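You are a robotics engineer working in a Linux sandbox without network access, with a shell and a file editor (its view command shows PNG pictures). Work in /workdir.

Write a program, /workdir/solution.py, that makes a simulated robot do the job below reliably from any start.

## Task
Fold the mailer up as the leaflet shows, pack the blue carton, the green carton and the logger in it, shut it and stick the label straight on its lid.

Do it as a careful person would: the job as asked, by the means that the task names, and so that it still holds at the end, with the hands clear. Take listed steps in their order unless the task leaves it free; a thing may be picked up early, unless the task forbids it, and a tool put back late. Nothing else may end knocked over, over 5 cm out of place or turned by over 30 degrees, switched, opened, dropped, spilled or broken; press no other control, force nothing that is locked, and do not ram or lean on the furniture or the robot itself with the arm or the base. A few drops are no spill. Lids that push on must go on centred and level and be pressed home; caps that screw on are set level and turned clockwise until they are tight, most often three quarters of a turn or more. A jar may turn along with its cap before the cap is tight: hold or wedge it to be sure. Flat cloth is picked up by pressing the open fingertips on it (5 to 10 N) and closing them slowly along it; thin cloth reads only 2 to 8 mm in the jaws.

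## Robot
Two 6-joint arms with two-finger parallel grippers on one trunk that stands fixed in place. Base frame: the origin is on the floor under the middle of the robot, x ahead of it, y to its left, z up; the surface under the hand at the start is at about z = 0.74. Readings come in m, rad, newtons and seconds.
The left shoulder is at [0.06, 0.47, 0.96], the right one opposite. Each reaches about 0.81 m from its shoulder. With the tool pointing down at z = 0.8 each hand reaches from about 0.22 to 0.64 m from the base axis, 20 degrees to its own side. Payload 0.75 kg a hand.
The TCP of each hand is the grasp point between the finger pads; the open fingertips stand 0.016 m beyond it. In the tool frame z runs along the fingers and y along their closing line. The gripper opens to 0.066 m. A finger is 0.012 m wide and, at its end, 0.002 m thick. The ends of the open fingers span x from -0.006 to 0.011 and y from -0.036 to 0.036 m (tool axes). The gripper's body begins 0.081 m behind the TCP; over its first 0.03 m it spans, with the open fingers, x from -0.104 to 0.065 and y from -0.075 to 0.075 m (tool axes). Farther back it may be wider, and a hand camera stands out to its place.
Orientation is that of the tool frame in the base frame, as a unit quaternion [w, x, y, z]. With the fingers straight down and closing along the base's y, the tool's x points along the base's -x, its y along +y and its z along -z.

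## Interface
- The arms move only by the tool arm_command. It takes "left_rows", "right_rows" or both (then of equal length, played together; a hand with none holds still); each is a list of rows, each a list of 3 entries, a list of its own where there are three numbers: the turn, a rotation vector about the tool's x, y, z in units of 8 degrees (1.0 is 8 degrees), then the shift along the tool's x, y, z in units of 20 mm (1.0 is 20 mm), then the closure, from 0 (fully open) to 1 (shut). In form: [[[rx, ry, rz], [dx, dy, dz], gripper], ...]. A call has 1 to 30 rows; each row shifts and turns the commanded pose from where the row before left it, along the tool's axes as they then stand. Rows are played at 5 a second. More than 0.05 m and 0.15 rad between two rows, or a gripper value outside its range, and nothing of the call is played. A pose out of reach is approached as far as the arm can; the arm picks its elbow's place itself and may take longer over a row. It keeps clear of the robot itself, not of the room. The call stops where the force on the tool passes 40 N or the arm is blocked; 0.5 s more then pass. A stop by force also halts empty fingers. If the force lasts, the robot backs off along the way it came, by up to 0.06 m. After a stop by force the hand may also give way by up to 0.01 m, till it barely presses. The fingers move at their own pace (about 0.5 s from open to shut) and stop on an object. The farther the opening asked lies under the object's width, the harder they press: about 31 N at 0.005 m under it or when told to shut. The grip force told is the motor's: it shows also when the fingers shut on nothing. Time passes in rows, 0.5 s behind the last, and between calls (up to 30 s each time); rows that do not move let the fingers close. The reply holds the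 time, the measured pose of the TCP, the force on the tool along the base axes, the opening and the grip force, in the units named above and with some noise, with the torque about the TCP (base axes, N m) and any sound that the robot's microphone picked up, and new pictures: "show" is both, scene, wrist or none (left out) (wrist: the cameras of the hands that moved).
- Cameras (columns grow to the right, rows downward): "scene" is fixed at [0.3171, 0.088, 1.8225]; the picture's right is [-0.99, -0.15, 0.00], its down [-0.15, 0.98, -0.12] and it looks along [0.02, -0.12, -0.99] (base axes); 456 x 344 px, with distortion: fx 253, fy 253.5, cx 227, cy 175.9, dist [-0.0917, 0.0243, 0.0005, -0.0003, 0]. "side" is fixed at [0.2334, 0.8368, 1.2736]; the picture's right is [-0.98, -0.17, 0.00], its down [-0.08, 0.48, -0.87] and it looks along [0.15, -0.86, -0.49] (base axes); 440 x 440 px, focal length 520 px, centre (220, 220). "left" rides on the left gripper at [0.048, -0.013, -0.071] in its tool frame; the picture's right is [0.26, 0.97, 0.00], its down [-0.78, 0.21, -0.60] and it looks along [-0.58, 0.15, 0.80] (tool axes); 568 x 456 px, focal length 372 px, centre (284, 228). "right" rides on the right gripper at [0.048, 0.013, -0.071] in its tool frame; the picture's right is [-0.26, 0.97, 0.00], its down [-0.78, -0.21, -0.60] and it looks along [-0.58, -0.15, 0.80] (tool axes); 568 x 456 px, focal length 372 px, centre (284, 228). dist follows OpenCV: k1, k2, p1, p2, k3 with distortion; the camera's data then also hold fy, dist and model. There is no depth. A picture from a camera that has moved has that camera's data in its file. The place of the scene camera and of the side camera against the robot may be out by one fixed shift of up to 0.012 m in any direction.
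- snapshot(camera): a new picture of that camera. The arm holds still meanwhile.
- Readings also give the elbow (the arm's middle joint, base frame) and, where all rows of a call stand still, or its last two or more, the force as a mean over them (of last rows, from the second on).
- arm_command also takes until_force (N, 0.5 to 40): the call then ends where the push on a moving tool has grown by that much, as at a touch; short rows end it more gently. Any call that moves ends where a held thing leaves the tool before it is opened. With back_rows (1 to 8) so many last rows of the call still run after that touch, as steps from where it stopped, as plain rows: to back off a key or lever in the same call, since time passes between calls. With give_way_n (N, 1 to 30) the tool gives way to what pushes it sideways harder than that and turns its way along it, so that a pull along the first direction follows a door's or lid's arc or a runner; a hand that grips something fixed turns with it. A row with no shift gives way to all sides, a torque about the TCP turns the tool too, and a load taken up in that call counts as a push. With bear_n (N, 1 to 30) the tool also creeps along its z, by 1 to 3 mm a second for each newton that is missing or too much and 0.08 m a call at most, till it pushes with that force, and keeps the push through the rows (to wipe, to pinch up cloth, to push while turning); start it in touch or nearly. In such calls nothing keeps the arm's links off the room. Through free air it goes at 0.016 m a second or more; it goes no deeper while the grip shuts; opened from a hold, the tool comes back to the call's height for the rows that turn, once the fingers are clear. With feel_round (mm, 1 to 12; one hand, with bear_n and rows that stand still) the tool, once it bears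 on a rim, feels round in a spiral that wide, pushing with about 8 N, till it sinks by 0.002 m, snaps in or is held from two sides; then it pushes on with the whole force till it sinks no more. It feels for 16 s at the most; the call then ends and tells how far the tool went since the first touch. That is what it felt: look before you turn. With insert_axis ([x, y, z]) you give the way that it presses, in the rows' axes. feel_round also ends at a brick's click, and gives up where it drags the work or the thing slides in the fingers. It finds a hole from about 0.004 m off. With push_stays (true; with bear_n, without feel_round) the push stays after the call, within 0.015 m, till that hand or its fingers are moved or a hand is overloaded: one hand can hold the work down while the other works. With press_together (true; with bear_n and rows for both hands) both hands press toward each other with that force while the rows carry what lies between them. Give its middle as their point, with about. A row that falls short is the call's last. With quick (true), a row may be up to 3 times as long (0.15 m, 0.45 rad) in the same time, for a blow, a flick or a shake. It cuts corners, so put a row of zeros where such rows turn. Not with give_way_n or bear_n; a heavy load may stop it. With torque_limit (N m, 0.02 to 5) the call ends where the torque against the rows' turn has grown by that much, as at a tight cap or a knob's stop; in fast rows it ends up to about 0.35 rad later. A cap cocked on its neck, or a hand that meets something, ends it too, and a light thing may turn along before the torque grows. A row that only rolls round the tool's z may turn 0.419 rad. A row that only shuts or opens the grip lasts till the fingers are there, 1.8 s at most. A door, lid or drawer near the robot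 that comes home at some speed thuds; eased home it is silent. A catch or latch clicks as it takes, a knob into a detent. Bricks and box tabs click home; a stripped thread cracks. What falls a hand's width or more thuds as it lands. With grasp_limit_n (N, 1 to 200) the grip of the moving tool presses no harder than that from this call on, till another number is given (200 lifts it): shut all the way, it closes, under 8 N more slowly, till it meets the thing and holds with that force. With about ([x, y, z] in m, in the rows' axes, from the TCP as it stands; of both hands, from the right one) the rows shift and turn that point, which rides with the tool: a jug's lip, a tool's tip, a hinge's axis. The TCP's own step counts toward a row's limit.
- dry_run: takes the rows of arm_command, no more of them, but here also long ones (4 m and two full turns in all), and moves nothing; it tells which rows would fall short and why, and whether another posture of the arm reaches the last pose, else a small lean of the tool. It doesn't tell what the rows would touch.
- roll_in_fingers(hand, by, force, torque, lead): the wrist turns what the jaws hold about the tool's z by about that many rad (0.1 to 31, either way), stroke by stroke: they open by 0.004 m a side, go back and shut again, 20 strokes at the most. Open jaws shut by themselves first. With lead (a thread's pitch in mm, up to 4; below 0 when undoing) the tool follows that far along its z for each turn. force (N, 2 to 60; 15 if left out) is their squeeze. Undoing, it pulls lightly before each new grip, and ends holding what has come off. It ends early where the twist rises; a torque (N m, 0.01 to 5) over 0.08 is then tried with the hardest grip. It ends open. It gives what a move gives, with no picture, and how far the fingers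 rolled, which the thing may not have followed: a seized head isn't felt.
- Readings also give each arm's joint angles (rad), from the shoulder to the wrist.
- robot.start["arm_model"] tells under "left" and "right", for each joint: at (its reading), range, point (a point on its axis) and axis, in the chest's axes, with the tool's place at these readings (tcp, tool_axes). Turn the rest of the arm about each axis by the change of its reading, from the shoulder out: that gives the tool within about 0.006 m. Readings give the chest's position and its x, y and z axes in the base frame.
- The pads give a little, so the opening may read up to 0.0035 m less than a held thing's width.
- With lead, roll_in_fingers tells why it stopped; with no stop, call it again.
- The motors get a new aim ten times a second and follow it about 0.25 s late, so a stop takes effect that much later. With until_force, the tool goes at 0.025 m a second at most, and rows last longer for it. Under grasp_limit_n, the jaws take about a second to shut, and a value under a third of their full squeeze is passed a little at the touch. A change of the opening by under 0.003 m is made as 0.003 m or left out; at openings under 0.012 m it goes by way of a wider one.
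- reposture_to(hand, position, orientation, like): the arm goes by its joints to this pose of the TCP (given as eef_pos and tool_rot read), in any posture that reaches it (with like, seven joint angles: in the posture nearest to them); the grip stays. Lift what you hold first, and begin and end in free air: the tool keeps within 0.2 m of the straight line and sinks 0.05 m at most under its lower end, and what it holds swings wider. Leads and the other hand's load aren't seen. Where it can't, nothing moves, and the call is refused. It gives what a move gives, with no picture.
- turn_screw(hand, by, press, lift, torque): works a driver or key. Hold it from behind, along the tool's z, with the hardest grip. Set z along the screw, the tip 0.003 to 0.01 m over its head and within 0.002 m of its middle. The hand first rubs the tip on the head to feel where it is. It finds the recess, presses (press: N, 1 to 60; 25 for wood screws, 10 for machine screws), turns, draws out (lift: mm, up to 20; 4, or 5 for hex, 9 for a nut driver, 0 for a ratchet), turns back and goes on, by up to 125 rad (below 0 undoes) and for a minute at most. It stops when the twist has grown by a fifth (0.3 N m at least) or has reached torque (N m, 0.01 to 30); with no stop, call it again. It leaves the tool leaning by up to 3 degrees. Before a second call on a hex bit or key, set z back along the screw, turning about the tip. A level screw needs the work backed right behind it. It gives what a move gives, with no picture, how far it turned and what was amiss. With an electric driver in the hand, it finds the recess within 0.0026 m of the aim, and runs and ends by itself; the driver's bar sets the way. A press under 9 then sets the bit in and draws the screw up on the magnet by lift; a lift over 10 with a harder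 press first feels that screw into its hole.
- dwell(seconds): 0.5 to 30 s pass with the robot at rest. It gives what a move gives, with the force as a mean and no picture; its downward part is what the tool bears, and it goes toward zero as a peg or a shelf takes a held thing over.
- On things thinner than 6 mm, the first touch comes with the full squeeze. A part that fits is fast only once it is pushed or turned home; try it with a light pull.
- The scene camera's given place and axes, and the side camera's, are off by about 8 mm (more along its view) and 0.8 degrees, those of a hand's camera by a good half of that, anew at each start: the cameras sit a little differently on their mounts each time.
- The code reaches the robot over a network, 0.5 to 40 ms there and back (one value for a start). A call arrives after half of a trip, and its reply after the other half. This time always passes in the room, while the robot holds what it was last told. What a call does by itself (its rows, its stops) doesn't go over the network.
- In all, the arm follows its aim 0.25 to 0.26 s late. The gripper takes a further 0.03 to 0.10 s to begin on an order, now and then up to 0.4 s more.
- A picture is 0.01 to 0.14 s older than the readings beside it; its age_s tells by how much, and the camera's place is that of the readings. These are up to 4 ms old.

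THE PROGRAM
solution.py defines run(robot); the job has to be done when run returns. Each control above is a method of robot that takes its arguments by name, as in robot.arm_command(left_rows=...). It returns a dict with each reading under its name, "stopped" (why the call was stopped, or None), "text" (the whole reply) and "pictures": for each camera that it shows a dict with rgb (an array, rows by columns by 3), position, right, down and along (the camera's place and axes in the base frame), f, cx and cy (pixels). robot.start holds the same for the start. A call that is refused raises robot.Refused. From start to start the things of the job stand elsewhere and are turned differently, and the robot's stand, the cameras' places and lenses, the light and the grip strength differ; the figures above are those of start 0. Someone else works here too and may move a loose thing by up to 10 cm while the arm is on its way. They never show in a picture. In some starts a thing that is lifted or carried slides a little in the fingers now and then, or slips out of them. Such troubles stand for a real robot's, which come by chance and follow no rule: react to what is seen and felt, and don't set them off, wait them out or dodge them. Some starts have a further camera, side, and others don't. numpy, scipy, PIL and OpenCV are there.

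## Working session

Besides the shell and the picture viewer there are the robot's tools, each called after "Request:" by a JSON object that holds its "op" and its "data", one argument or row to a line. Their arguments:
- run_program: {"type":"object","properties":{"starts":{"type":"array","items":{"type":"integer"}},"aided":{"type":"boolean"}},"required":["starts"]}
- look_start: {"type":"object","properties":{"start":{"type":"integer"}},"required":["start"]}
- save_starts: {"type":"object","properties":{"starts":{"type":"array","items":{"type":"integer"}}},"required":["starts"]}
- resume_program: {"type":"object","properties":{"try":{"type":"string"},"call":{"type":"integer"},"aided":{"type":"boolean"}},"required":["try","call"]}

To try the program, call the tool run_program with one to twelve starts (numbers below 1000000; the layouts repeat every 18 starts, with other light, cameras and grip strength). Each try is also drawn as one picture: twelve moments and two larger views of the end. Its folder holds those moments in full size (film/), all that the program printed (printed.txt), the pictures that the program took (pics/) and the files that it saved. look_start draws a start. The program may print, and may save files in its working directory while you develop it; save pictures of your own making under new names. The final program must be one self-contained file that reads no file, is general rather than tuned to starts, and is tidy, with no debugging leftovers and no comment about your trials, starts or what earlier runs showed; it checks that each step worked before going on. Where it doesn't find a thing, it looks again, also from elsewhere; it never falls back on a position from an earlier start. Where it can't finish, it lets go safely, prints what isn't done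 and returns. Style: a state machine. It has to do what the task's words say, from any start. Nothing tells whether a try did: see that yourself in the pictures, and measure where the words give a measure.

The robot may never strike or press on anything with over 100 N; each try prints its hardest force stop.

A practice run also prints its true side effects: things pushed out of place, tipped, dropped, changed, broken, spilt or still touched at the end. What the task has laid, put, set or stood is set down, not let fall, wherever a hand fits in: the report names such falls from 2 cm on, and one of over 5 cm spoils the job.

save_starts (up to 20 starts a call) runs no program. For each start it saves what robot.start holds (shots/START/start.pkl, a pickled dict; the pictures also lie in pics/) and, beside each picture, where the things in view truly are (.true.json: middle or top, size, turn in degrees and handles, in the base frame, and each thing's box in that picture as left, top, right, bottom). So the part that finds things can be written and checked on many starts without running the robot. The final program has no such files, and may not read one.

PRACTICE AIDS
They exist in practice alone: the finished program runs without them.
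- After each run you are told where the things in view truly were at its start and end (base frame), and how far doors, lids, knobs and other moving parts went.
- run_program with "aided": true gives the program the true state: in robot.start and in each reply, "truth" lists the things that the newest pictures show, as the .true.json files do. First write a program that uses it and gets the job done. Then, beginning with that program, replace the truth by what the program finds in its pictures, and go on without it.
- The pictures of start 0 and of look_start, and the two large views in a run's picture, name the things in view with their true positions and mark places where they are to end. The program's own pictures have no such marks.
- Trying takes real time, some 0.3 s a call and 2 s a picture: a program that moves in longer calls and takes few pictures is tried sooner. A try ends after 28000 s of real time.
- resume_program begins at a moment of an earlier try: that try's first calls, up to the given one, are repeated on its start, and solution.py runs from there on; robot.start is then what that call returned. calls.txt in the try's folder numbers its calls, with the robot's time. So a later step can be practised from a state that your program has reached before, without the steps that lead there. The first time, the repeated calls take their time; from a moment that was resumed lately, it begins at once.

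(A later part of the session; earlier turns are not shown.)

```bash
cd /workdir; cat dev/p5_job.py
```

```text
# ---------------------------------------------------------------- handling

class Hands(Body):
    """Moves in the mailer's frame, one hand holding it down; they can be rehearsed to choose its place."""

    def __init__(self, robot):
        super().__init__(robot)
        self.place = self.room = self.holder = self.rehearsed = None
        self.angles = {name: 0.0 for name in BLANK if name != 'floor'}

    def rolled(self, hand):
        return self.angles[hand + ' outer'] > 80 and self.angles[hand + ' top'] + self.angles[hand + ' inner'] > 165

    def rehearse(self, act):
        self.rehearsed = []
        act()
        poses, self.rehearsed, self.holder = self.rehearsed, None, None
        return poses

    def drive(self, ways, **options):
        if not self.move(ways, **options):
            raise Setback('a move was stopped')

    def go(self, hand, way, counter=0.7, **options):
        """Take a hand through poses in the mailer's frame, while the holding hand pushes back."""
        if self.rehearsed is not None:
            self.rehearsed += [(hand, pose) for pose in way]
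            return
        ways = {hand: way}
        if self.holder and self.holder[0] != hand:
            other, held = self.holder
            if any(pose.push[:2].any() for pose in way) or self.arms[other].push[:2].any():
                ways[other] = [held._replace(push=held.push - counter * pose.push * [1, 1, 0]) for pose in way]
        self.drive({name: [placed(pose, self.place) for pose in poses] for name, poses in ways.items()}, **options)

    def work(self, hand, way, step=0.006, **options):
        self.go(hand, way, touching=True, step=step, **options)

    def fly(self, goals):
        """Over everything on the table to poses in the base frame."""
        height = max(0.92, TABLE + card_points(self.angles)[:, 2].max() + 0.05)
        if not self.travel(goals, height):
            raise Setback('a move was stopped')

    def hover(self, goals):
        """To poses over the mailer, and a last look at it from there."""
        if self.rehearsed is not None:
            self.rehearsed += goals.items()
            return
        self.fly({hand: placed(goals[hand], self.place) if hand in goals else aside(hand) for hand in HANDS})
        self.confirm(goals)

    def hold(self, hand, pose, force=16):
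        self.go(hand, [shifted(pose, 0, 0, 11)])
        pressing = pose._replace(push=pose.push - force * Z)
        self.work(hand, [shifted(pose, 0, 0, 0), pressing], step=0.004)
        self.keep(hand, pressing)

    def keep(self, hand, pressing):
        self.holder = (hand, pressing)
        self.arms[hand].planted = self.rehearsed is None

    def release(self):
        (hand, held), self.holder = self.holder, None
        self.arms[hand].planted = False
        clear = shifted(held, 0, 0, 12)
        self.work(hand, [shifted(held, 0, 0, 0), clear, clear._replace(p=clear.p - 0.07 * clear.R[:, 2])], step=0.025)

    def wait(self, seconds=6):
        """A bent crease takes its set within a few seconds."""
        if self.rehearsed is None:
            self.take(self.robot.dwell(seconds=seconds))

    def fingertip(self, hand, finger=0):
        """Where a fingertip is, in the terms of reach_to."""
        arm = self.arms[hand]
        p, R = arm.pose()
        tip = p + R @ mm(2.3, SIDE[hand] * finger * (arm.width * 500 + 1), TIP * 1000)
        return 1000 * (tip - origin(self.place)) @ rot(Z, self.place[2]) * [1, SIDE[hand], 1]

    def feel(self, hand, finger):
        return 0 if self.rehearsed is not None else self.fingertip(hand, finger)[2]

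    def gauge(self, hand, low, high, trouble):
        """The opening in millimetres, which must lie within the bounds."""
        width = (low + high) / 2 if self.rehearsed is not None else self.arms[hand].width * 1000
        if not low <= width <= high:
            raise Setback(trouble)
        return width

    def back_off(self):
        """Ease off, open the jaws a little and draw both hands back along their fingers."""
        self.holder = None
        ways = {}
        for hand, arm in self.arms.items():
            arm.planted = False
            p, R = arm.pose()
            eased = Pose(p, R, min(OPEN, arm.width + 0.012))
            clear = eased._replace(p=arm.raised(p - 0.04 * R[:, 2], R, p[2] + 0.07)) if p[2] < 0.95 else eased
            ways[hand] = [eased] * 3 + [clear]
        self.move(ways, touching=True, step=0.015, grasp_limit_n=200)

    def bring(self, acts, later=None):
        """Choose one of the acts, and move the mailer to where that is within reach and clear of the other things."""
        for _ in range(4):
            k, goal = self.room.choose([self.rehearse(act) for act in acts], self.place, self.angles,
                                       self.rehearse(later) if later else ())
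            if goal is self.place:
                break
            (self.drag if self.angles['front'] > 55 and self.angles['lid'] < 60 else self.slide)(goal)
            self.inspect()
        return acts[k]

    def easiest(self, choices, goal):
        """Of several sets of poses, the one that fits best both here and at the goal."""
        return min(choices, key=lambda poses: self.room.cost(list(poses.items()), [self.place, goal]).max())

    def slide(self, goal):
        """Press on the flat blank, or on the shut mailer's side walls, with both hands and slide it."""
        shut = self.angles['lid'] >= 60
        spots = [(0, 91, 59)] if shut else [(u, v, 3.3) for u in (50, 80, 20, 110, 150) for v in (80, 100, 120) if u < 110 or v < 120]
        poses = self.easiest([{hand: reach_to(hand, spot, (22, 5, 0)) for hand in HANDS} for spot in spots], goal)
        self.hover({hand: shifted(pose, 0, 0, 80) for hand, pose in poses.items()})
        start, force = self.place, 9

        def at(hand, t, height=0, push=NO_PUSH):
            return placed(shifted(poses[hand], 0, 0, height), start + (goal - start) * t)._replace(push=push)

        self.drive({hand: [at(hand, 0, 11)] for hand in HANDS})
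        self.drive({hand: [at(hand, 0), at(hand, 0, 0, -force * Z)] for hand in HANDS}, step=0.004, touching=True)
        ways = {hand: at(hand, 1).p - at(hand, 0).p for hand in HANDS}
        pulls = {hand: 0.3 * force * unit(way) for hand, way in ways.items()}
        for t in [*np.linspace(0, 1, 2 + int(max(map(np.linalg.norm, ways.values())) / 0.012))[1:], 1]:
            self.drive({hand: [at(hand, t, 0, pulls[hand] - force * Z)] for hand in HANDS}, step=0.005, touching=True)
            for hand, arm in self.arms.items():
                pull = (pulls[hand] + 0.5 * arm.burden()) * [1, 1, 0]
                pulls[hand] = pull * min(1, 0.7 * force / np.linalg.norm(pull))
        self.place = goal
        self.drive({hand: [at(hand, 1, 0, -force * Z), at(hand, 1), at(hand, 1, 70)] for hand in HANDS}, touching=True)

    def drag(self, goal):
        """Pinch the front wall and lead the mailer by it."""
        c, s = cos_sin(self.angles['front'])
        low = 39 if all(map(self.rolled, HANDS)) else 33

        def grip(hand, out=0, opening=30, lift=0):
            at = (-54 - (low + out) * c, 45, 1.4 + (low + out) * s + lift)
            return reach_to(hand, at, (8, (90 - self.angles['front']) / 2, 90), opening)

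        hand, = self.easiest([{hand: grip(hand)} for hand in HANDS], goal)
        self.hover({hand: grip(hand, 55)})
        self.go(hand, [grip(hand)], step=0.012)
        self.work(hand, [grip(hand, 0, 0)], rest=3)
        self.gauge(hand, 0.7, 6, 'the front wall is not between the fingers')
        self.drive({hand: [placed(grip(hand, 0, 0, 1.5), self.place + (goal - self.place) * t) for t in np.linspace(0, 1, 5)]},
                   step=0.01, rest=2)
        self.place = goal
        self.work(hand, [grip(hand, 0, 0), grip(hand)], rest=2)
        self.go(hand, [grip(hand, 60)])


def aside(hand):
    """Drawn back over the robot's own stand, out of the scene camera's way."""
    return placed(reach_to(hand, (145, 235, 250), (0, 0, 80), 66), (0, 0, 0))


def lid_point(lid, along, tuck=0, beyond=0, off=0):
    """(u, z) of a point on the lid, or beyond its far crease on the tuck flap, and off its outer face."""
    c, s = cos_sin(lid)
    point = np.array([54 - along * s, 56.3 + along * c])
    c, s = cos_sin(lid + tuck)
    return point + beyond * np.array([-s, c]) + off * np.array([c, s])


class Folding(Hands):
    """The acts that fold the mailer."""

    def pry(self, edge, outward, top, force, hand):
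        """Plant one finger on the card, close the other on its edge and tip the hand, so that the panel stays raised."""
        spin, finger = (0, -1) if outward[1] else (90, -outward[0])
        at = (*(np.array(edge) - 61 * np.array(outward)), 2.5)

        def pose(lean, width=66, order=66, press=18, lift=0):
            return reach_to(hand, np.add(at, lift * Z), (lean * outward[1], -lean * outward[0], spin), width, finger,
                            (0, 0, -press))._replace(opening=order / 1000)

        self.hover({hand: pose(0, press=0, lift=75)})
        self.go(hand, [pose(5.5, press=0, lift=14)])
        self.work(hand, [pose(5.5, press=press, lift=3.7) for press in (0, 12)], step=0.004)
        table = self.feel(hand, -finger)
        self.work(hand, [pose(5.5, press=0, lift=6), pose(0, press=0, lift=4), pose(0, press=0), pose(0, press=12)], step=0.004)
        skim = np.degrees(np.clip(self.feel(hand, finger) - table, 2, 3.4) / 68) - 0.3     # the free fingertip just clears the table
        level = skim - 0.3
        self.work(hand, [pose(level)], rest=1)
        level += np.clip(skim - np.degrees((self.feel(hand, finger) - self.feel(hand, -finger)) / 68), -0.5, 0.5)
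        self.work(hand, [pose(level), pose(level, 63, 60), pose(level, 60.5, 52)], rest=4, grasp_limit_n=force)
        width = self.gauge(hand, 55, 65, 'the finger missed the edge')
        way = [pose(level - t, width - 7 * (1 - cos_sin(t)[0]), 46) for t in (1, 2, 3, 4, 7, top / 2, top)]
        self.work(hand, way, turn=0.04, rest=15)
        eased = way[-1]._replace(push=way[-1].push / 2)
        opened = eased._replace(opening=OPEN)
        self.work(hand, [eased, opened], rest=1)
        self.work(hand, [shifted(opened, 0, 0, 0), shifted(opened, 0, 0, 70)], step=0.025, grasp_limit_n=200)

    def raise_front(self, hand):
        """Sweep the pried front wall up and past upright with a finger's pad."""
        other, start = OTHER[hand], np.clip(self.angles['front'], 12, 70)
        holder = reach_to(other, (20, 58, 3), (0, 0, 0), 66)

        def pad(u, z, push=(0, 0, 0)):
            return reach_to(hand, (u, 70, z), (25, 7, 90), 66, -1, push)

        def on_edge(angle):
            c, s = cos_sin(angle)
            return pad(-51 - 54.8 * c, 7 + 54.8 * max(0, s - 0.34) * (0.9 if angle < 50 else 0.8), (5, 0, 2 * (angle > 25)))

        def on_face(angle):
            c, s = cos_sin(angle)
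            return pad(-54 - 40 * c - 1.4 * s, 1.4 + 40 * s - 1.4 * c + 3 * (angle > 100), (3 * s, 0, 3 * c))

        self.hover({hand: pad(-118, 90), other: shifted(holder, 0, 0, 100)})
        self.hold(other, holder)
        self.go(hand, [pad(-118, 40), pad(-116, 7)])
        self.work(hand, [shifted(on_edge(start), 0, 0, 0)] + [on_edge(a) for a in (start, 32, 42, 55) if a >= start], step=0.004)
        self.work(hand, [on_face(a) for a in (70, 80, 90, 100, 110, 118, 125, 131, 137)])
        self.wait()
        self.go(hand, [pad(-54, 45), pad(-78, 45), pad(-82, 100)])
        self.release()

    def raise_back(self, hand):
        """Carry the lid over by the side edge of its tuck flap; the back wall goes with it."""
        other, start = OTHER[hand], self.angles['back']

        def edge(angle, out=0, push=0):
            radius, v, lean, swing = (np.interp(angle, (0, 8, 25, 60, 90, 120, 142), row) for row in (
                (186, 186, 184, 182, 176, 170, 165), (74, 66, 54, 52, 52, 52, 52),
                (42, 50, 62, 62, 58, 45, 35), (0, 0, 0, -8, -15, -18, -20)))
            c, s = cos_sin(angle)
            return reach_to(hand, (54 + radius * c, v + out, 1.4 + radius * s), (lean, 0, 0, swing), 66, 1, (0, -push, 0))

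        def sweep(*angles):
            self.work(hand, [edge(a, push=np.interp(a, (8, 30), (2, 0))) for a in angles], step=0.015)

        def under(v, z, push=(0, 0, 0)):
            return reach_to(hand, (240, v, z), (42, 0, 0), 66, 1, push)

        beside = reach_to(other, (-10, 185, 3), (10, 0, -90), 66)
        if start < 25:
            floor = reach_to(other, (-5, 30, 3), (15, 0, -90), 30)
            self.hover({hand: under(92, 90), other: shifted(floor, 0, 0, 110)})
            self.hold(other, floor)
            self.go(hand, [under(92, 10)])
            self.work(hand, [under(90, 2), under(90, 1, (0, 0, -3))], step=0.002)
            z = np.clip(self.feel(hand, 1), -1.5, 4) + 1
            self.work(hand, [under(90, z), under(74, z), under(74, z, (0, -2, 0))], step=0.004)
            sweep(4, 8, 16, 25, 36, 48, 60, 70, 78)
            self.wait(4)
            sweep(66, 54, 42, 30)
            self.release()
            self.go(other, [shifted(floor, 0, 20 * SIDE[other], 110), shifted(beside, 0, 0, 110)])
        else:
            self.hover({hand: shifted(edge(start - 12, 110), 0, 0, 40), other: shifted(beside, 0, 0, 110)})
            self.go(hand, [edge(start - 12, 70), edge(start - 12)])
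        self.hold(other, beside)
        sweep(*(a for a in (40, 50, 60, 70, 80, 90, 100, 110, 120, 130, 141) if a > start - 12))
        self.wait()
        sweep(130, 118, 106, 94, 82, 70, 64)
        self.go(hand, [shifted(edge(64, 138), 0, 0, 20)])
        self.release()

    def fold_ear(self, wall, hand):
        """Push an ear round past its place with a fingertip."""
        back = wall == 'back'
        sign, other = (1 if back else -1), OTHER[hand]
        c, s = cos_sin(self.angles[wall])
        inward, hinge = np.array([-sign * s, 0, c]), np.array([sign * (54 + 24 * c), 92.4, 1.4 + 24 * s])

        def finger(angle, out=0, up=0):
            c, s = cos_sin(angle)
            at = hinge + np.interp(angle, (0, 90, 150), (41, 38, 34)) * (c * Y + s * inward) + \
                np.interp(angle, (0, 90), (2, 6)) * (s * Y - c * inward) + [0, out, up]
            if not back:
                return reach_to(hand, at, (10, np.interp(angle, (0, 60), (-6, 0)), 90), 0, 1)
            tilt = (np.interp(angle, (25, 60, 90), (30, 16, 12)), np.interp(angle, (0, 30, 60, 100), (0, 4, 12, 17)), 90)
            return reach_to(hand, at, tilt, np.interp(angle, (40, 90), (66, 30)), 1)

        first, peak = (-22, 136) if back else (-50, 132)
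        holder = reach_to(other, (-7, 112, 3), (0, 19, 0), 66)
        self.hover({other: shifted(holder, 0, 0, 110), hand: finger(first, 45 if back else 10, 90)})
        self.hold(other, holder)
        self.go(hand, [finger(first, 45, 15), finger(first, 20)] if back else [finger(first, 10)])
        peak += 5 * self.attempt
        self.work(hand, [finger(a) for a in (*range(first, 30, 13), *range(30, peak - 3, 8), peak)], step=0.012)
        self.wait()
        self.work(hand, [finger(a) for a in (120, 105, 90, 75, 58)], step=0.012)
        self.go(hand, [finger(58, 30, 45), finger(58, 35, 80)])
        self.release()

    def raise_side(self, hand):
        """Slip a finger under the pried side flap and lift it."""
        other = OTHER[hand]

        def under(v, z, push=0):
            return reach_to(hand, (-6, v, z), (32, 0, 0), 66, 1, (0, -push, 0))

        def lift(angle):
            c, s = cos_sin(angle)
            radius = np.interp(angle, (0, 20, 60, 90), (107, 106, 98, 95))
            inward, upward = np.interp(angle, (20, 50), (2, 0)), np.interp(angle, (0, 10), (0, 1.4))
            return reach_to(hand, (-6, 95.8 + radius * c + 1.4 * s, radius * s),
                            (np.interp(angle, (20, 70), (32, 22)), np.interp(angle, (20, 70), (0, 10)), 0),
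                            np.interp(angle, (50, 90), (66, 35)), 1, (0, -inward * c - upward * s, upward * c - inward * s))

        holder = reach_to(other, (-10, 45, 3), (0, 3, -90), 40)
        self.hover({other: shifted(holder, 0, 0, 110), hand: under(218, 90)})
        self.hold(other, holder)
        self.go(hand, [under(218, 12)])
        self.work(hand, [under(218, 4), under(204, 4, 1)], step=0.003)
        self.work(hand, [lift(a) for a in (4, 8, 14, 20, 30, 40, 50, 60, 70, 80, 90, 96)])
        self.wait(5)
        self.go(hand, [reach_to(hand, (-6, v, z), (22, 10, 0), 35, 1)
                       for v, z in ((130, 88), (170, 70), (190, 75), (235, 85), (235, 140))], step=0.012)
        self.release()

    def on_ears(self, hand, share, force, v, lift=0):
        """Both fingertips on the upper edges of a side's ears, with the end walls that share of the way to upright."""
        tips = []
        for sign, wall, along in ((-1, 'front', 44), (1, 'back', 35)):
            c, s = cos_sin(self.angles[wall] + (88 - self.angles[wall]) * share)
            height = 37 + (49.6 - along) * 0.596
            tips.append(np.array([sign * (54 + height * c - along * s), 1.4 + height * s + along * c]))
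        (u, z), span = (tips[0] + tips[1]) / 2, tips[1] - tips[0]
        return reach_to(hand, (u, v, z + lift), (20, 0, -90, np.degrees(np.arctan2(span[1], span[0]))),
                        np.linalg.norm(span) - 2, 0, (0, -0.15 * force, -force))

    def hold_wall(self, hand, goals):
        """Hover with one hand over its finished side wall, then hold the mailer down there."""
        holder = reach_to(hand, (-20, 94, 60), (38, 0, 90), 40)
        self.hover({hand: shifted(holder, 0, 16 * SIDE[hand], 72), **goals})
        self.hold(hand, holder, 18)

    def roll_side(self, hand):
        """Stand a side wall up, roll its inner wall over the ears and pinch the two together."""
        other = OTHER[hand]

        def outside(v, z, push=0):
            return reach_to(hand, (-16, v, z), (30, 10, 0), 52, -1, (0, -push, 0))

        def over(angle):
            c, s = cos_sin(angle)
            radius = np.interp(angle, (0, 90, 120, 160), (38, 38, 40, 43))
            v = np.interp(angle, (20, 100), (95.8, 89.2)) - radius * s + 2.4 * c
            z = np.interp(angle, (20, 100), (62, 56)) + radius * c + 2.4 * s
            lean = np.interp(angle, (70, 90, 120, 150, 160), (30, 25, 10, -4, -10))
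            backing = np.interp(angle, (60, 85), (103, 98)) + max(0, -np.tan(np.radians(lean))) * (57 - z)
            opening = np.clip((backing - v) / cos_sin(lean)[0] - 2, 0, 66) if angle > 55 else 52
            push = (0, -3 * max(c, 0) - np.interp(angle, (60, 90, 130), (0, 1.5, 0)), -3 * s - np.interp(angle, (120, 150), (0, 2)))
            return reach_to(hand, (np.interp(angle, (90, 150), (-16, -9)), v, z),
                            (lean, np.interp(angle, (0, 60, 90, 120), (10, 13, 17, 24)), 0), opening, -1, push)

        def pinch(lean, width, force=0):
            c, s = cos_sin(lean)
            return reach_to(hand, (-9, 98.2 - 44 * s, 57 - 44 * c), (lean, 24, 0), width, 1, (0, 0, -force))._replace(opening=0.0)

        if self.rolled(other):
            self.hold_wall(other, {hand: outside(190, 120)})
        else:
            self.hover({other: self.on_ears(other, 0, 0, 99, 70), hand: outside(190, 120)})
            self.go(other, [self.on_ears(other, 0, 0, 99, 8)])
            way = [self.on_ears(other, *row) for row in ((0, 3, 99), (0, 4, 86), (0.1, 10, 86), (0.4, 15, 86), (0.8, 18, 86), (1, 18, 86))]
            self.work(other, way, step=0.003)
            self.keep(other, way[-1])
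        self.go(hand, [outside(190, 100), outside(185, 62)])
        self.work(hand, [outside(150, 90), outside(125, 94, 2)], step=0.008)
        self.work(hand, [over(a) for a in (0, 15, 30, 45, *range(60, 161, 10))], counter=0.6)
        self.work(hand, [pinch(-10, 12)], rest=4, turn=0.04)
        self.work(hand, [pinch(-10, 9, 12), pinch(-14, 9, 16)], rest=2, turn=0.04)
        opened = pinch(-14, 9)._replace(opening=0.03)
        self.work(hand, [pinch(-14, 9), opened], rest=2)
        self.go(hand, [opened._replace(p=opened.p - 0.07 * opened.R[:, 2])])
        self.release()

    def lock_side(self, hand):
        """Press on a rolled wall's top till its tabs click into the floor."""
        def top(z, force=0):
            return reach_to(hand, (-12, 91, z), (10, 10, 90), 0, 0, (0, 0, -force))

        self.hover({hand: top(110)})
        self.go(hand, [top(67)])
        self.work(hand, [top(58), top(58, 22)], step=0.003, rest=2)
        self.work(hand, [top(58), top(120)], step=0.025)

    def fold_wing(self, hand):
        """Pinch a wing of the upright lid and turn it about its crease."""
        name = hand + ' wing'
        R, t = panel_poses({**self.angles, name: 0})['lid']
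        hinge, axis = R @ BLANK[name][1] + t, R @ BLANK[name][2]
        lid = self.angles['back'] + self.angles['lid'] - 90

        def grip(angle, opening=0, up=0):
            u, z = lid_point(lid, 68 + up)
            return turned(reach_to(hand, (u, 113.4, z), (12, 0, 90, lid), opening), hinge, rot(axis, angle))

        start = np.clip(self.angles[name], 0, 90)
        self.hold_wall(OTHER[hand], {hand: grip(start, 40, 60)})
        self.go(hand, [grip(start, 40)], step=0.015)
        self.work(hand, [grip(start)], rest=3)
        self.gauge(hand, 0.7, 6, 'the wing is not between the fingers')
        self.work(hand, [grip(a) for a in np.linspace(start, 152 + 4 * self.attempt, 11)], step=0.025)
        self.wait()
        self.work(hand, [grip(a) for a in (130, 115, 100, 84)] + [grip(84, 25)], step=0.025, rest=2)
        self.go(hand, [grip(84, 25, 60)])
        self.release()

    def fold_tuck(self, hand):
        """Pinch the tuck flap and bend it over, while the lid leans back to make room for the hand."""
        def grip(lid, tuck, opening=0, beyond=22, push=0):
            u, z = lid_point(lid, 105.4, tuck, beyond)
            return reach_to(hand, (u, 25, z), (18, 0, 90, lid + tuck), opening, 0, (push, 0, 0))

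        lid, tuck = self.angles['back'] + self.angles['lid'] - 90, self.angles['tuck']
        self.hold_wall(OTHER[hand], {hand: grip(lid, tuck, 44, 80)})
        self.go(hand, [grip(lid, tuck, 44)], step=0.015)
        self.work(hand, [grip(lid, tuck)], rest=3)
        self.gauge(hand, 0.7, 6, 'the tuck flap is not between the fingers')
        self.work(hand, [grip(lid + (-33 - lid) * t ** 1.2, tuck + (96 - tuck) * t, push=min(4, 8 * t))
                         for t in np.linspace(0, 1, 7)[1:]], step=0.012)
        self.wait()
        self.work(hand, [grip(-25, 80), grip(-12, 54), grip(-12, 54, 25)], step=0.015, rest=2)
        self.go(hand, [grip(-12, 54, 25, 75)])
        self.release()

    def shut_lid(self, hand):
        """Lead the lid down with a finger on the tuck flap, squeeze the flap in behind the front wall, and press the lid home."""
        def astride(lid, tuck, on_tuck=0, on_lid=0, squeeze=True, off=0):
            near, far = lid_point(lid, 105.4, tuck, 33, 1.4 + off), lid_point(lid, 80, off=1.4)
            span = far - near
            push = -on_tuck * np.array(cos_sin(lid + tuck)) - on_lid * np.array(cos_sin(lid))
            swing, opening = (np.degrees(np.arctan2(span[1], span[0])), np.linalg.norm(span) - 2) if squeeze else (0, 55)
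            return reach_to(hand, (near[0], 25, near[1]), (10, 0, 90, swing), opening, -1, (push[0], 0, push[1]))

        def on_lid(lid, swing, force, off=0):
            (u, z), (c, s) = lid_point(lid, 80, off=1.4 + off), cos_sin(lid)
            return reach_to(hand, (u, 25, z), (10, 0, 90, swing), 50, 1, (-force * c, 0, -force * s))

        lid, tuck = self.angles['back'] + self.angles['lid'] - 90, np.clip(self.angles['tuck'], 45, 80)
        self.hold_wall(OTHER[hand], {hand: astride(lid, tuck, squeeze=False, off=35)})
        self.go(hand, [astride(lid, tuck, squeeze=False, off=8)])
        self.work(hand, [astride(lid + (52 - lid) * t, tuck + (max(tuck, 66) - tuck) * t, 3, squeeze=False)
                         for t in np.linspace(0.2, 1, 5)], step=0.007)
        self.work(hand, [astride(*row) for row in ((52, 72, 4), (52, 80, 5), (52, 90, 5, 1), (53, 102, 6, 2), (55, 114, 6, 3),
                                                   (59, 114, 6, 3), (63, 113, 6, 3), (68, 110, 6, 3))], step=0.005, rest=2)
        self.work(hand, [on_lid(*row) for row in ((68, 38, 3), (68, 10, 3), (75, 5, 4), (83, 0, 4), (90, 0, 5), (91, 0, 8))], step=0.005)
        self.wait()
        self.work(hand, [on_lid(90, 0, 0), on_lid(90, 0, 0, 80)], step=0.02)
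        self.release()
```

```bash
cd /workdir; cat dev/p6_run.py dev/devjob2.py; cat b.sh dev/ds.py
```

```text
# ---------------------------------------------------------------- packing and labelling

ITEMS = {'blue carton': (92, 44, 30), 'green carton': (82, 40, 20), 'logger': (70, 36, 18)}
BERTHS = {'blue carton': (36, 36), 'green carton': (-30, 0), 'logger': (-46, -39)}     # v where set in, v where left
LABEL = (90, 60)
LABEL_AT = (1.3, -20, 57.7)
STIFF, BITE, PINCH = 30, 12.5, 74      # the label's end that stays straight, how much of it the pads take, and their pitch

Thing = namedtuple('Thing', 'p R')


def relative(thing, to):
    return Thing((thing.p - to.p) @ to.R, to.R.T @ thing.R)


def carrying(held, p, R, opening=0.0):
    """The hand's pose that brings a held thing to a position, in millimetres, and an orientation."""
    R = R @ held.R.T
    return Pose(mm(*p) - R @ held.p, R, opening / 1000)


def pinch_label(label, opening, ahead=0, up=0):
    """The hand astride the label's free end; as it closes, the far fingertip skims the label and the near pad lifts the end."""
    pads = rot(Y, PINCH)
    R = frame(pads @ X, -pads @ Z)
    past = np.hypot(opening, BITE) - STIFF
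    c, s = cos_sin(PINCH - np.degrees(np.arctan2(opening, BITE)) if past < 0 else 0)
    far = mm(min(5, STIFF - LABEL[0] / 2 + past * c) + ahead, 0, 1.5 - past * s + up)
    return Pose(label.p + label.R @ (far - R @ mm(2.3, -opening / 2, TIP * 1000)), label.R @ R, opening / 1000)


class Packing(Folding):
    """The acts that fill and label the mailer."""

    def watch(self, hand, at, distance):
        """A pose in the mailer's frame from which the hand's camera looks at a point from the side."""
        R = reach_to(hand, at, (28, -16, 92)).R
        mount = self.arms[hand].mount
        return Pose(mm(*at) - R @ (mount[0] @ unit([0, -0.25, 1]) * distance + mount[1]), R, OPEN)

    def nudge(self, name, item, by):
        """Press on an item and slide it away from the robot's stand."""
        hand = 'left'
        tools = [rot(Y, 8) @ frame(-Z, way) for way in (Y, -Y)]
        R = min(tools, key=lambda R: self.arms[hand].strain(item.p, R))

        def top(ahead, lift, push=NO_PUSH):
            return Pose(item.p + ahead * X + mm(0, 0, ITEMS[name][2] / 2 + lift) - R @ mm(2.3, 0, TIP * 1000), R, 0.02, push)

        self.fly({hand: top(0, 70)})
        self.drive({hand: [top(0, 10)]}, step=0.012)
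        self.drive({hand: [top(0, 0), top(0, 0, -7 * Z), top(by, 0, 3 * X - 7 * Z), top(by, 0), top(by, 70)]}, step=0.004, touching=True)

    def fetch(self, name, held):
        hand, width = 'left', ITEMS[name][1]

        def cramped(pose):
            return 0.008 - self.room.gap(hand_points(pose.opening) @ pose.R.T + pose.p, False).min()

        def grip(item, lift, opening):
            return carrying(held, 1000 * item.p + lift * Z, item.R @ rot(Z, half), opening)

        item, settled = self.find_item(name), False
        for _ in range(5):
            costs = {}
            for half in (0, 180):
                pose = grip(item, 0, width + 18)
                costs[half] = max(0, self.arms[hand].strain(pose.p, pose.R)) + 20 * max(0, cramped(pose))
            half = min(costs, key=costs.get)
            lack = cramped(grip(item, 0, width + 18))
            if settled and lack <= 0:
                break
            if settled:
                self.nudge(name, item, lack + 0.012)
            self.fly({hand: grip(item, 85, 66)})
            item, before = self.sight_item(name, item), item
            settled = np.linalg.norm(item.p - before.p) < 0.012
        else:
            raise Setback(f'the {name} cannot be gripped where it lies')
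        self.drive({hand: [grip(item, 30, width + 18)]})
        self.drive({hand: [grip(item, 0, width + 18)]}, step=0.006)
        self.drive({hand: [grip(item, 0, 0)]}, touching=True, rest=3)
        self.gauge(hand, width - 5, width + 2, f'the {name} is not between the fingers')
        self.drive({hand: [grip(item, 30, 0)]}, step=0.01)

    def pack(self, name):
        """Carry an item over, lower it to the floor, push its neighbours on with the finger's back and let go."""
        hand, (_, width, height), (first, last) = 'left', ITEMS[name], BERTHS[name]
        depth = 11 if height < 25 else 13
        held = relative(Thing(np.zeros(3), np.eye(3)), reach_to(hand, (0, 0, height / 2 - depth), (0, 15, 180)))

        def at(v, lift, opening=0, u=1.5):
            return carrying(held, (u, v, CARD * 1000 + height / 2 + lift), np.eye(3), opening)

        if self.rehearsed is None:
            self.fetch(name, held)
        self.hover({hand: at(first, 95, u=-20), 'right': self.watch('right', (0, -20, 40), 0.38)})
        self.go(hand, [at(first, 72)], step=0.012)
        self.gauge(hand, width - 5, width + 2, f'the {name} has slipped out of the fingers')
        if self.rehearsed is None:
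            held = self.sight_held(name, held)
        self.go(hand, [at(first, 66), at(first, 24)], step=0.008)
        self.work(hand, [at(first, 9), at(min(first + 6, last), 3), at(last, 2), at(last, -0.5)], step=0.003)
        self.work(hand, [at(last, 0), at(last, 0, width + 5)], rest=3)
        self.go(hand, [at(last, 55, width + 5, -4), at(last, 105, width + 5, -22)])

    def peel_label(self):
        """Pinch the label's free end and draw it off the feeder."""
        hand, ahead = 'right', 1.5 + 1.5 * self.attempt
        self.fly({hand: pinch_label(self.label, 66, 0, 85)})
        self.sight_label()
        self.drive({hand: [pinch_label(self.label, 66, 0, 45)]}, step=0.012)
        self.sight_label()
        pinch = partial(pinch_label, self.label)
        self.drive({hand: [pinch(66, ahead, 12), pinch(66, ahead, 6), pinch(66, ahead)]}, step=0.008)
        self.drive({hand: [pinch(opening, ahead) for opening in range(60, -1, -4)]}, touching=True, rest=4)
        self.drive({hand: [pinch(0, 0, up) for up in (10, 25, 50, 105)]}, step=0.006, touching=True)

    def stick_label(self):
        """Set the label's far edge on the lid, lay the rest down, and draw the finger out from under it."""
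        hand, other, pitch = 'right', 'left', 48
        (u, v, z), limp = LABEL_AT, LABEL[0] - STIFF
        tool = frame(rot(Y, pitch) @ X, -Z)
        hanging = tool.T @ rot(Y, pitch + 6)
        held = Thing(mm(2.3, 0, TIP * 1000 + STIFF - BITE) + hanging @ mm(limp, 0, 0), hanging)

        def edge(lift, ahead=0, opening=0):
            at = np.array([u + LABEL[0] / 2 + ahead, v, z + lift]) - opening / 2 * tool[:, 1]
            return carrying(held, at, tool @ hanging, opening)

        def laid(height, back=0, opening=0):
            c, s = cos_sin(pitch + 6)
            return edge(height - limp * s, limp * c - np.sqrt((limp - 0.6) ** 2 - height ** 2) - back, opening)

        def press(lift):
            return reach_to(other, (u + 28, v, z + lift), (42, -18, 60), 0)

        if self.rehearsed is None:
            self.peel_label()
        self.hover({hand: edge(30), other: self.watch(other, (u + 20, v, z + 15), 0.27)})
        for lift in (9, 5):
            if self.rehearsed is None:
                held = self.sight_held_label(held)
            self.go(hand, [edge(lift)], step=0.006)
        self.work(hand, [edge(0)] + [laid(height) for height in (42, 34, 25, 16, 8, 1)], step=0.002)
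        self.go(other, [press(60)])
        self.hold(other, press(0), 8)
        self.work(hand, [laid(1, 0, 14)], rest=2)
        self.work(hand, [laid(0, 28, 14)], step=0.003)
        self.go(hand, [shifted(laid(0, 33, 14), 0, 0, 50)])
        self.release()

    def smooth_label(self, hand):
        """Press the label down all over."""
        u, v, z = LABEL_AT

        def dab(across, opening, lift, force=0):
            return reach_to(hand, (u, SIDE[hand] * (v + across), z + 1 + lift), (22, 0, 90), opening, 0, (0, 0, -force))

        self.hover({hand: dab(0, 12, 60)})
        for across, opening in ((0, 12), (0, 64), (-19, 64), (-19, 12), (19, 12), (19, 64)):
            self.go(hand, [dab(across, opening, 8)], rest=1)
            self.work(hand, [dab(across, opening, *row) for row in ((0, 0), (0, 7), (0, 7), (0, 0), (8, 0))], step=0.004)
        self.go(hand, [dab(19, 64, 60)])


# ---------------------------------------------------------------- the job

State = namedtuple('State', 'name acts done tries later', defaults=[None])
SURVEY = ((60, 90, 0.30, (0, 0, 0)), (30, 110, 0.24, (10, -20, -35)), (70, 60, 0.30, (18, -8, 80)),
          (40, 60, 0.25, (45, -25, 0)), (20, 100, 0.24, (5, -20, 115)))


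class Job(Packing):
    """The states of the job, and the looking that tells whether each is reached."""

    def __init__(self, robot):
        super().__init__(robot)
        self.attempt, self.things, self.finished = 0, {}, set()

    def aim_camera(self, hand, target, distance, tilt):
        arm = self.arms[hand]
        R = reach_to(hand, (0, 0, 0), tilt).R
        p = target - R @ (arm.mount[0] @ unit([0, -0.2, 1]) * distance + arm.mount[1])
        return Pose(arm.raised(p, R, 0.86), R, OPEN)

    def view(self, hand, distance=0.36):
        outward = 70 if self.angles[hand + ' outer'] < 60 else 25
        target = placed(reach_to(hand, (20, outward, 20), (0, 0, 0)), self.place).p
        return self.aim_camera(hand, target, distance, (11, 5, 65))

    def survey(self):
        """Find the blank, calibrate the arms and the cameras on it, and map what stands round it."""
        first = [dict(prepare(self.robot.start['pictures'][name]), name=name) for name in self.fixed]
        self.fly({hand: aside(hand) for hand in HANDS})
        pictures = [self.look(name) for name in self.fixed]
        place, share = find_flat_blank(pictures[0])
        for hand in HANDS:
            for u, v, distance, tilt in SURVEY:
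                target = placed(reach_to(hand, (u, v, -16), (0, 0, 0)), place).p
                self.fly({hand: self.aim_camera(hand, target, distance, tilt)})
                pictures.append(self.look(hand))
            self.fly({hand: aside(hand)})
        self.place = calibrate(self, pictures, place)
        for picture in first + pictures:
            picture['pose'] = self.fixed.get(picture['name']) or self.arms[picture['name']].camera(picture['q'])
        self.find_label()
        self.room = Room(self.arms, find_taken(first + pictures), self.label.p)

    def inspect(self):
        self.fly({hand: self.view(hand) for hand in HANDS})
        self.measure([self.look(name) for name in (*HANDS, 'scene')])

    def confirm(self, hands):
        self.measure([self.look(name) for name in hands], False)

    def edge_height(self, name):
        R, t = panel_poses(self.angles)[name]
        return 1000 * (BLANK[name][3] @ R.T + t)[:, 2].max() - CARD * 500

    def states(self):
        def bent(name, least):
            return lambda: self.angles[name] >= least

        def lifted(name, least):
            return lambda: self.edge_height(name) >= least

        def once(name, acts):
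            def marked(act):
                act()
                if self.rehearsed is None:
                    self.finished.add(name)
            return State(name, [partial(marked, act) for act in acts], lambda: name in self.finished, 2)

        def either(act, *arguments):
            return [partial(act, *arguments, hand) for hand in HANDS]

        states = [State(f'pry the {hand} side flap', [partial(self.pry, (0, 210.6), (0, 1), 36, 10, hand)], lifted(hand + ' inner', 7), 4)
                  for hand in HANDS]
        states += [State('pry the front wall', either(self.pry, (-108.8, 75), (-1, 0), 38, 10), bent('front', 12), 4),
                   State('raise the front wall', either(self.raise_front), bent('front', 68), 3),
                   State('pry the tuck flap', either(self.pry, (263, 40), (1, 0), 32, 11), lifted('tuck', 7), 4),
                   State('raise the back wall', either(self.raise_back), bent('back', 68), 3)]
        states += [State(f'fold the {hand} {wall} ear in', [partial(self.fold_ear, wall, hand)], bent(f'{hand} {wall} ear', 70), 3)
                   for hand in HANDS for wall in ('back', 'front')]
        states += [State(f'raise the {hand} side wall', [partial(self.raise_side, hand)], bent(hand + ' outer', 25), 3)
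                   for hand in HANDS[::-1]]
        for hand in HANDS:
            states += [State(f'roll the {hand} inner wall in', [partial(self.roll_side, hand)], partial(self.rolled, hand), 3),
                       once(f'lock the {hand} side wall', [partial(self.lock_side, hand)])]
        states += [State(f'pack the {name}', [partial(self.pack, name)], partial(self.packed, name), 4) for name in ITEMS]
        states += [State(f'fold the {hand} wing in', [partial(self.fold_wing, hand)], bent(hand + ' wing', 74), 3) for hand in HANDS]
        return states + [
            State('bend the tuck flap', either(self.fold_tuck), bent('tuck', 42), 3),
            State('shut the lid', either(self.shut_lid), lambda: self.angles['lid'] > 85 and self.angles['tuck'] > 80, 3, self.stick_label),
            State('stick the label on', [self.stick_label], self.labelled, 4),
            once('smooth the label', either(self.smooth_label))]

    def achieve(self, state):
        """Act and look, till the state's goal is seen to hold."""
        for self.attempt in range(state.tries):
            if state.done():
                return
            try:
                self.bring(state.acts, state.later)()
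            except Setback as setback:
                print(f'{state.name}: {setback}')
                self.back_off()
            self.inspect()
        if not state.done():
            raise Trouble(state.name)
import pickle, time, traceback, base64, zlib
np.set_printoptions(linewidth=200,suppress=True,precision=1)
class Spy:
    def __init__(s,robot): s.rb=robot; s.start=robot.start; s.Refused=robot.Refused; s.n=0; s.shots=0; s.truth={}; s.fresh=set(); s.note(robot.start)
    def note(s,r):
        for t in r.get('truth') or []: s.truth[t['name']]=t; s.fresh.add(t['name'])
        for l in r.get('text','').split('\n'):
            if ': [' not in l and not l.startswith(('time_s','left_gr','right_gr','left_hand','taken')) and l.strip() and 'picture' not in l and 'stops so far' not in l and 'held thing left' not in l: print('   >',s.n,l[:160])
        return r
    def __getattr__(s,k):
        f=getattr(s.rb,k)
        def g(**kw):
            s.n+=1; s.shots+=k=='snapshot'; return s.note(f(**kw))
        return g
NAMES={'front':'front wall','back':'back wall','lid':'lid','tuck':'tuck flap'}
for _h in HANDS: NAMES.update({_h+' '+a:_h+' '+b for a,b in (('back ear','back ear'),('front ear','front ear'),('wing','lid wing'),('outer','outer wall'),('top','wall top'),('inner','inner wall'))})
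def short(n): return n.replace('right ','R').replace('left ','L').replace('front ear','fe').replace('back ear','be').replace('outer','o').replace('top','t').replace('inner','i').replace('wing','w')
GAUGE=np.zeros(3)
def true_place(spy): m=spy.truth['mailer']; return np.array([*m['centre'][:2],wrap(m['yaw']+90.,180)])+GAUGE
def true_angles(spy): return {k:spy.truth['mailer '+v]['now'] for k,v in NAMES.items() if 'mailer '+v in spy.truth}
def true_thing(spy,name):
    t=spy.truth[name]; return Thing(np.array(t['centre'])+GAUGE,rot(Z,wrap(t['yaw']+90.,180) if name=='label' else t['yaw']))
CKPT=None; UNTIL=None; TRACE=False; SKIP=()
class Dev(Job):
    """logs and checkpoints"""
    log=[]; state=None; shown={}
    def look(s,name):
        p=super().look(name); p['shot']=s.robot.shots; return p
    def record(s,kind,pictures,**more):
        keep=('name','pose','q','f','fy','cx','cy','dist','shot','position','right','down','along')
        s.log.append(dict(kind=kind,n=s.robot.n,state=s.state,attempt=s.attempt,pictures=[{k:p[k] for k in keep if k in p} for p in pictures],
            truth=dict(s.robot.truth),fresh=set(s.robot.fresh),place=s.place,angles=dict(s.angles),hands={h:(*a.pose(),a.width) for h,a in s.arms.items()},gauge=GAUGE.copy(),**more)); s.robot.fresh=set()
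    def tell(s):
        a=true_angles(s.robot); ch={k:v for k,v in a.items() if abs(v-s.shown.get(k,0))>1.5}; s.shown={**s.shown,**ch}
        print(f'  [{s.robot.n}]',' '.join(f'{short(k)}={v:.0f}' for k,v in ch.items()),'|',true_place(s.robot)*[1000,1000,1],'tilt %d'%s.robot.truth['mailer']['tilt'] if s.robot.truth['mailer']['tilt'] else '')
    def inspect(s):
        super().inspect(); s.tell()
    def bring(s,acts,later=None):
        act=super().bring(acts,later)
        if len(acts)>1: print('  by',HANDS[acts.index(act)])
        return act
    def slide(s,goal): print('  slide',goal*[1000,1000,1]); super().slide(goal)
    def drag(s,goal): print('  drag',goal*[1000,1000,1]); super().drag(goal)
    def move(s,ways,**k):
        ok=super().move(ways,**k)
        if TRACE and s.place is not None and (k.get('touching') or not ok):
            for h in ways:
                a=s.arms[h]; e=1000*(a.pose()[0]-a.last[0])@rot(Z,s.place[2])*[1,SIDE[h],1]; print('     ',s.robot.n,h[0],'tip',s.fingertip(h),'err',e,'F',a.force,'w %.1f'%(a.width*1000))
        return ok
    def save(s):
        d={k:tuple(v) if k=='label' else v for k,v in s.__dict__.items() if k not in ('robot','reply','room','arms','log')}
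        pickle.dump(dict(gauge=GAUGE,n=s.robot.n,truth=s.robot.truth,d=d,arms={h:{k:tuple(v) if k=='last' else v for k,v in a.__dict__.items()} for h,a in s.arms.items()},room=s.room.layers),open(f'ck_{s.robot.n}.pkl','wb'))
    def load(s):
        c=pickle.loads(zlib.decompress(base64.b64decode(CKPT))); s.robot.n=c['n']; GAUGE[:]=c['gauge']; s.robot.truth=c['truth']; s.__dict__.update(c['d']); s.label=Thing(*s.label)
        for h,v in c['arms'].items(): a=Arm.__new__(Arm); a.__dict__.update(v); s.arms[h]=a
        s.room=Room.__new__(Room); s.room.arms=s.arms; s.room.layers=c['room']
class Aided(Dev):
    def measure(s,pictures,full=True):
        s.record('inspect' if full else 'confirm',pictures); p=true_place(s.robot)
        if not full and np.linalg.norm((p-s.place)[:2])>0.01: s.place=p; raise Setback('the mailer has moved')
        s.place=p; s.angles.update(true_angles(s.robot))
    def find_item(s,name):
        s.fly({'left':aside('left')}); s.record('find item',[s.look('scene')],name=name); return true_thing(s.robot,name)
    def sight_item(s,name,item):
        s.record('item',[s.look('left')],name=name); return true_thing(s.robot,name)
    def sight_held(s,name,held):
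        s.record('held',[s.look(h) for h in HANDS],name=name,held=tuple(held)); t=relative(true_thing(s.robot,name),Thing(*s.arms['left'].pose()))
        print('  held',name,(t.p-held.p)@held.R*1000,'tilt',s.robot.truth[name]['tilt']); return held._replace(p=t.p)
    def packed(s,name):
        t=relative(true_thing(s.robot,name),Thing(origin(s.place),rot(Z,s.place[2]))); ok=(np.abs(t.p)<[0.03,0.08,0.03]).all()
        if ok: print('  in',name,t.p*1000,'%.0f'%wrap(s.robot.truth[name]['yaw']-s.place[2],180),'tilt',s.robot.truth[name]['tilt'])
        return ok
    def find_label(s):
        if s.room: s.fly({'right':aside('right')})
        s.record('find label',[s.look('scene')]); s.label=true_thing(s.robot,'label')
    def sight_label(s):
        s.record('label',[s.look('right')]); s.label=true_thing(s.robot,'label')
    def sight_held_label(s,held):
        s.record('held label',[s.look(h) for h in HANDS],held=tuple(held)); t=s.robot.truth['label']
        p,R=s.arms['right'].pose(); d=(np.array(t['centre'])-(p+R@(held.p-held.R@mm(45,0,0))))@rot(Z,s.place[2])*1000; print('  label off',d,t['yaw']+90-s.place[2],t['tilt'])
        if np.linalg.norm(d)>60: raise Setback('no label in hand')
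        return held
    def labelled(s):
        t=relative(true_thing(s.robot,'label'),Thing(origin(s.place),rot(Z,s.place[2]))); ok=(np.abs(t.p)<[0.03,0.08,0.07]).all()
        if ok: print('  label at',t.p*1000,'%.0f'%wrap(s.robot.truth['label']['yaw']+90-s.place[2],180),s.robot.truth['label']['foot_top_z'])
        return ok
def run(robot):
    import contextlib
    with open('out.txt','w',buffering=1) as f, contextlib.redirect_stdout(f): run2(robot)
    print(''.join(open('out.txt').readlines()[-TAIL:]))
TAIL=3
def run2(robot):
    job=Aided(Spy(robot)); t0=time.time()
    try:
        if CKPT: job.load()
        else:
            job.survey(); print('survey',(job.place-true_place(job.robot))*[1000,1000,1],job.place*[1000,1000,1]); GAUGE[:2]=(job.place-true_place(job.robot))[:2]; job.inspect()
        states=job.states(); names=[s.name for s in states]
        for state in states[names.index(job.state) if job.state else 0:]:
            job.state=state.name; job.save(); print(job.robot.n,state.name)
            if state.name==UNTIL: break
            if state.name not in SKIP: job.achieve(state)
        else: job.labelled()
    except Exception: print(traceback.format_exc()[-500:])
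    pickle.dump(job.log,open('log.pkl','wb')); print('calls',job.robot.n,'real %.0f s'%(time.time()-t0))
#!/bin/sh
# b.sh [run-prefix call] ['extra python'] : dev build, optionally with a checkpoint
cd /workdir/dev; cat p1_base.py p2_arm.py p3_see.py p4_plan.py p5_job.py p6_run.py devjob2.py > ../solution.py; cd ..
if [ $# -ge 2 ]; then ./ck.sh runs/$(ls runs | grep "^$1") $2; shift 2; fi
[ -n "$1" ] && printf '%s\n' "$1" >> solution.py
python3 -m py_compile solution.py
"""dataset helpers"""
import glob, json, pickle, os, sys
import numpy as np, cv2
from PIL import Image
D=os.path.dirname(os.path.abspath(__file__))
def load_parts(g,parts=('p1_base','p2_arm','p3_see','p4_plan','p5_job','p6_run')):
    for p in parts: exec(compile(open(f'{D}/{p}.py').read(),p,'exec'),g)
def start_of(n): return pickle.load(open(f'{D}/../shots/{n%18}/start.pkl','rb'))
def shots(run):
    fs=sorted(glob.glob(f'{D}/../runs/{run}/pics/*.png'),key=lambda f:int(os.path.basename(f).split('_')[0]))
    return [f for f in fs if not os.path.basename(f).startswith('000')]
def picture(f):
    d=json.load(open(f[:-4]+'.json')); d['rgb']=np.array(Image.open(f).convert('RGB')); d['name']=f[:-4].split('_')[-1]; d['file']=f; return d
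def log(run): return pickle.load(open(f'{D}/../runs/{run}/log.pkl','rb'))
```

```bash
cd /workdir; for s in 20 24 33; do echo "=== $s"; cut -c1-170 runs/070_start$s/out.txt | grep -v '^  by' | tail -42; done
```

```text
=== 20
  [142]  | [316.6  97.5  -1. ] 
  [166] back=77 tuck=13 Ri=12 | [317.6  98.5  -2. ] 
166 fold the left back ear in
  drag [450.  30.   0.]
  [177] back=75 | [444.6  27.5   1. ] 
  [192] back=71 Lbe=78 | [445.6  27.5   1. ] 
192 fold the left front ear in
  [207] front=70 Lfe=81 | [447.6  29.5   1. ] 
207 fold the right back ear in
  drag [450.  60.   0.]
  [218] front=74 | [446.6  59.5   2. ] 
  [233] Rbe=78 | [448.6  58.5   2. ] 
233 fold the right front ear in
  [248] front=72 back=69 Rfe=80 | [450.6  57.5   1. ] 
248 raise the right side wall
  drag [450. 110.   0.]
  [259] front=74 | [448.6 109.5   2. ] 
  [274] front=73 Ro=43 Ri=16 | [448.6 108.5   2. ] 
274 raise the left side wall
  drag [420.  10.   0.]
  [285] front=74 | [415.6  16.5   2. ] 
  [300] Lo=42 | [415.6  15.5   2. ] 
300 roll the left inner wall in
  drag [460. -10. -20.]
  [311]  | [455.6  -8.5 -19. ] 
  [330] back=88 Lo=52 Lt=38 Li=65 Rbe=110 | [452.6 -11.5 -18. ] 
roll the left inner wall in: a move was stopped
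  [349] front=87 back=76 Lbe=85 Lo=38 Lt=74 Li=20 Rbe=78 | [446.6 -21.5 -21. ] 
  drag [460. -10. -10.]
  [360] front=74 back=72 Lbe=78 | [458.6 -10.5  -9. ] 
   > 368 stopped in row 20 (left hand): the force on the tool passed its limit at 40 N (the readings are from after the stop); the commanded pose is now the measured one
roll the left inner wall in: a move was stopped
  [373] front=89 back=87 Lbe=92 Lo=44 | [465.6 -15.5 -12. ] 
Traceback (most recent call last):
  File "solution.py", line 1604, in run2
    if state.name not in SKIP: job.achieve(state)
                               ~~~~~~~~~~~^^^^^^^
  File "solution.py", line 1502, in achieve
    raise Trouble(state.name)
<run_path>.Trouble: roll the left inner wall in

calls 373 real 904 s
=== 24
  [132] tuck=14 | [325.2  84.1  19. ] 
132 raise the back wall
  drag [330.  80.   0.]
  [143]  | [326.2  80.1   0. ] 
  [167] back=77 Ri=12 | [327.2  78.1  -2. ] 
167 fold the left back ear in
  drag [460.  40.   0.]
  [178]  | [456.2  40.1   1. ] 
  [193] back=72 Lbe=78 | [455.2  40.1   1. ] 
193 fold the left front ear in
  [208] Lfe=79 | [457.2  42.1   2. ] 
208 fold the right back ear in
  drag [430.  70.  10.]
  [219]  | [426.2  69.1  12. ] 
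  [234] Rbe=79 | [427.2  69.1  12. ] 
234 fold the right front ear in
  [249] front=73 Rfe=80 | [428.2  68.1  12. ] 
249 raise the right side wall
  drag [370. 130.  10.]
  [260] front=76 | [368.2 128.1   9. ] 
  [275] Rbe=87 Ro=83 Ri=16 | [368.2 128.1   9. ] 
275 raise the left side wall
  drag [410. -30.   0.]
  [286] Rbe=78 Ro=42 | [404.2 -31.9  -1. ] 
  [301] front=74 Lo=42 | [404.2 -31.9  -1. ] 
301 roll the left inner wall in
  drag [460. -10. -20.]
  [312] front=76 | [454.2 -11.9 -19. ] 
  [331] back=88 Lo=52 Lt=32 Li=69 Rbe=105 | [452.2 -11.9 -18. ] 
  [350] back=76 Lbe=70 Lo=17 Lt=13 Li=75 Rbe=79 Ro=48 Rt=2 | [434.2 -50.9 -26. ] 
  drag [460. -10. -20.]
  [361]  | [454.2  -6.9 -19. ] 
  [380] back=88 lid=-4 Lo=13 Lt=18 Rbe=98 Ro=44 | [454.2  -6.9 -18. ] 
Traceback (most recent call last):
  File "solution.py", line 1604, in run2
    if state.name not in SKIP: job.achieve(state)
                               ~~~~~~~~~~~^^^^^^^
  File "solution.py", line 1502, in achieve
    raise Trouble(state.name)
<run_path>.Trouble: roll the left inner wall in

calls 380 real 994 s
=== 33
185 raise the back wall
  [209] back=77 tuck=14 Li=12 | [355.1 -71.2 -29. ] 
209 fold the left back ear in
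  drag [400. -70.   0.]
  [220] back=74 | [396.1 -70.2   0. ] 
  [235] back=69 Lbe=78 | [397.1 -70.2   0. ] 
235 fold the left front ear in
  [250] front=74 Lfe=79 | [399.1 -68.2   0. ] 
250 fold the right back ear in
  drag [440. -40.   0.]
  [261] front=76 | [435.1 -41.2   1. ] 
  [276] Rbe=46 | [445.1 -39.2   4. ] 
  [291] back=67 Rbe=82 | [445.1 -39.2   4. ] 
291 fold the right front ear in
  [306] Rfe=79 | [445.1 -39.2   4. ] 
306 raise the right side wall
  drag [450.  20.   0.]
  [317]  | [445.1  21.8   1. ] 
  [332] front=73 Ro=43 | [445.1  21.8   1. ] 
332 raise the left side wall
  drag [420.  -0.   0.]
  [343] front=76 | [418.1   3.8   1. ] 
  [358] front=74 Lo=43 Li=16 | [419.1   3.8   1. ] 
358 roll the left inner wall in
  drag [460. -40. -10.]
  [369] front=76 | [456.1 -38.2  -9. ] 
  [387] back=87 Lo=51 Lt=50 Li=62 Rbe=112 | [454.1 -40.2  -9. ] 
   > 397 stopped in row 4 (left hand): the force on the tool passed its limit at 44 N (the readings are from after the stop); the commanded pose is now the measured one
roll the left inner wall in: a move was stopped
  [402] front=91 back=76 Lbe=113 Lo=67 Rbe=82 | [456.1 -42.2 -13. ] 
   > 411 stopped in row 2 (left hand): the force on the tool passed its limit at 45 N (the readings are from after the stop); the commanded pose is now the measured one
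roll the left inner wall in: a move was stopped
  [416] front=76 back=85 Lbe=88 Lfe=89 Lo=73 Li=60 Rfe=76 | [459.1 -39.2 -15. ] 
Traceback (most recent call last):
  File "solution.py", line 1604, in run2
    if state.name not in SKIP: job.achieve(state)
                               ~~~~~~~~~~~^^^^^^^
  File "solution.py", line 1502, in achieve
    raise Trouble(state.name)
<run_path>.Trouble: roll the left inner wall in

calls 416 real 998 s
```

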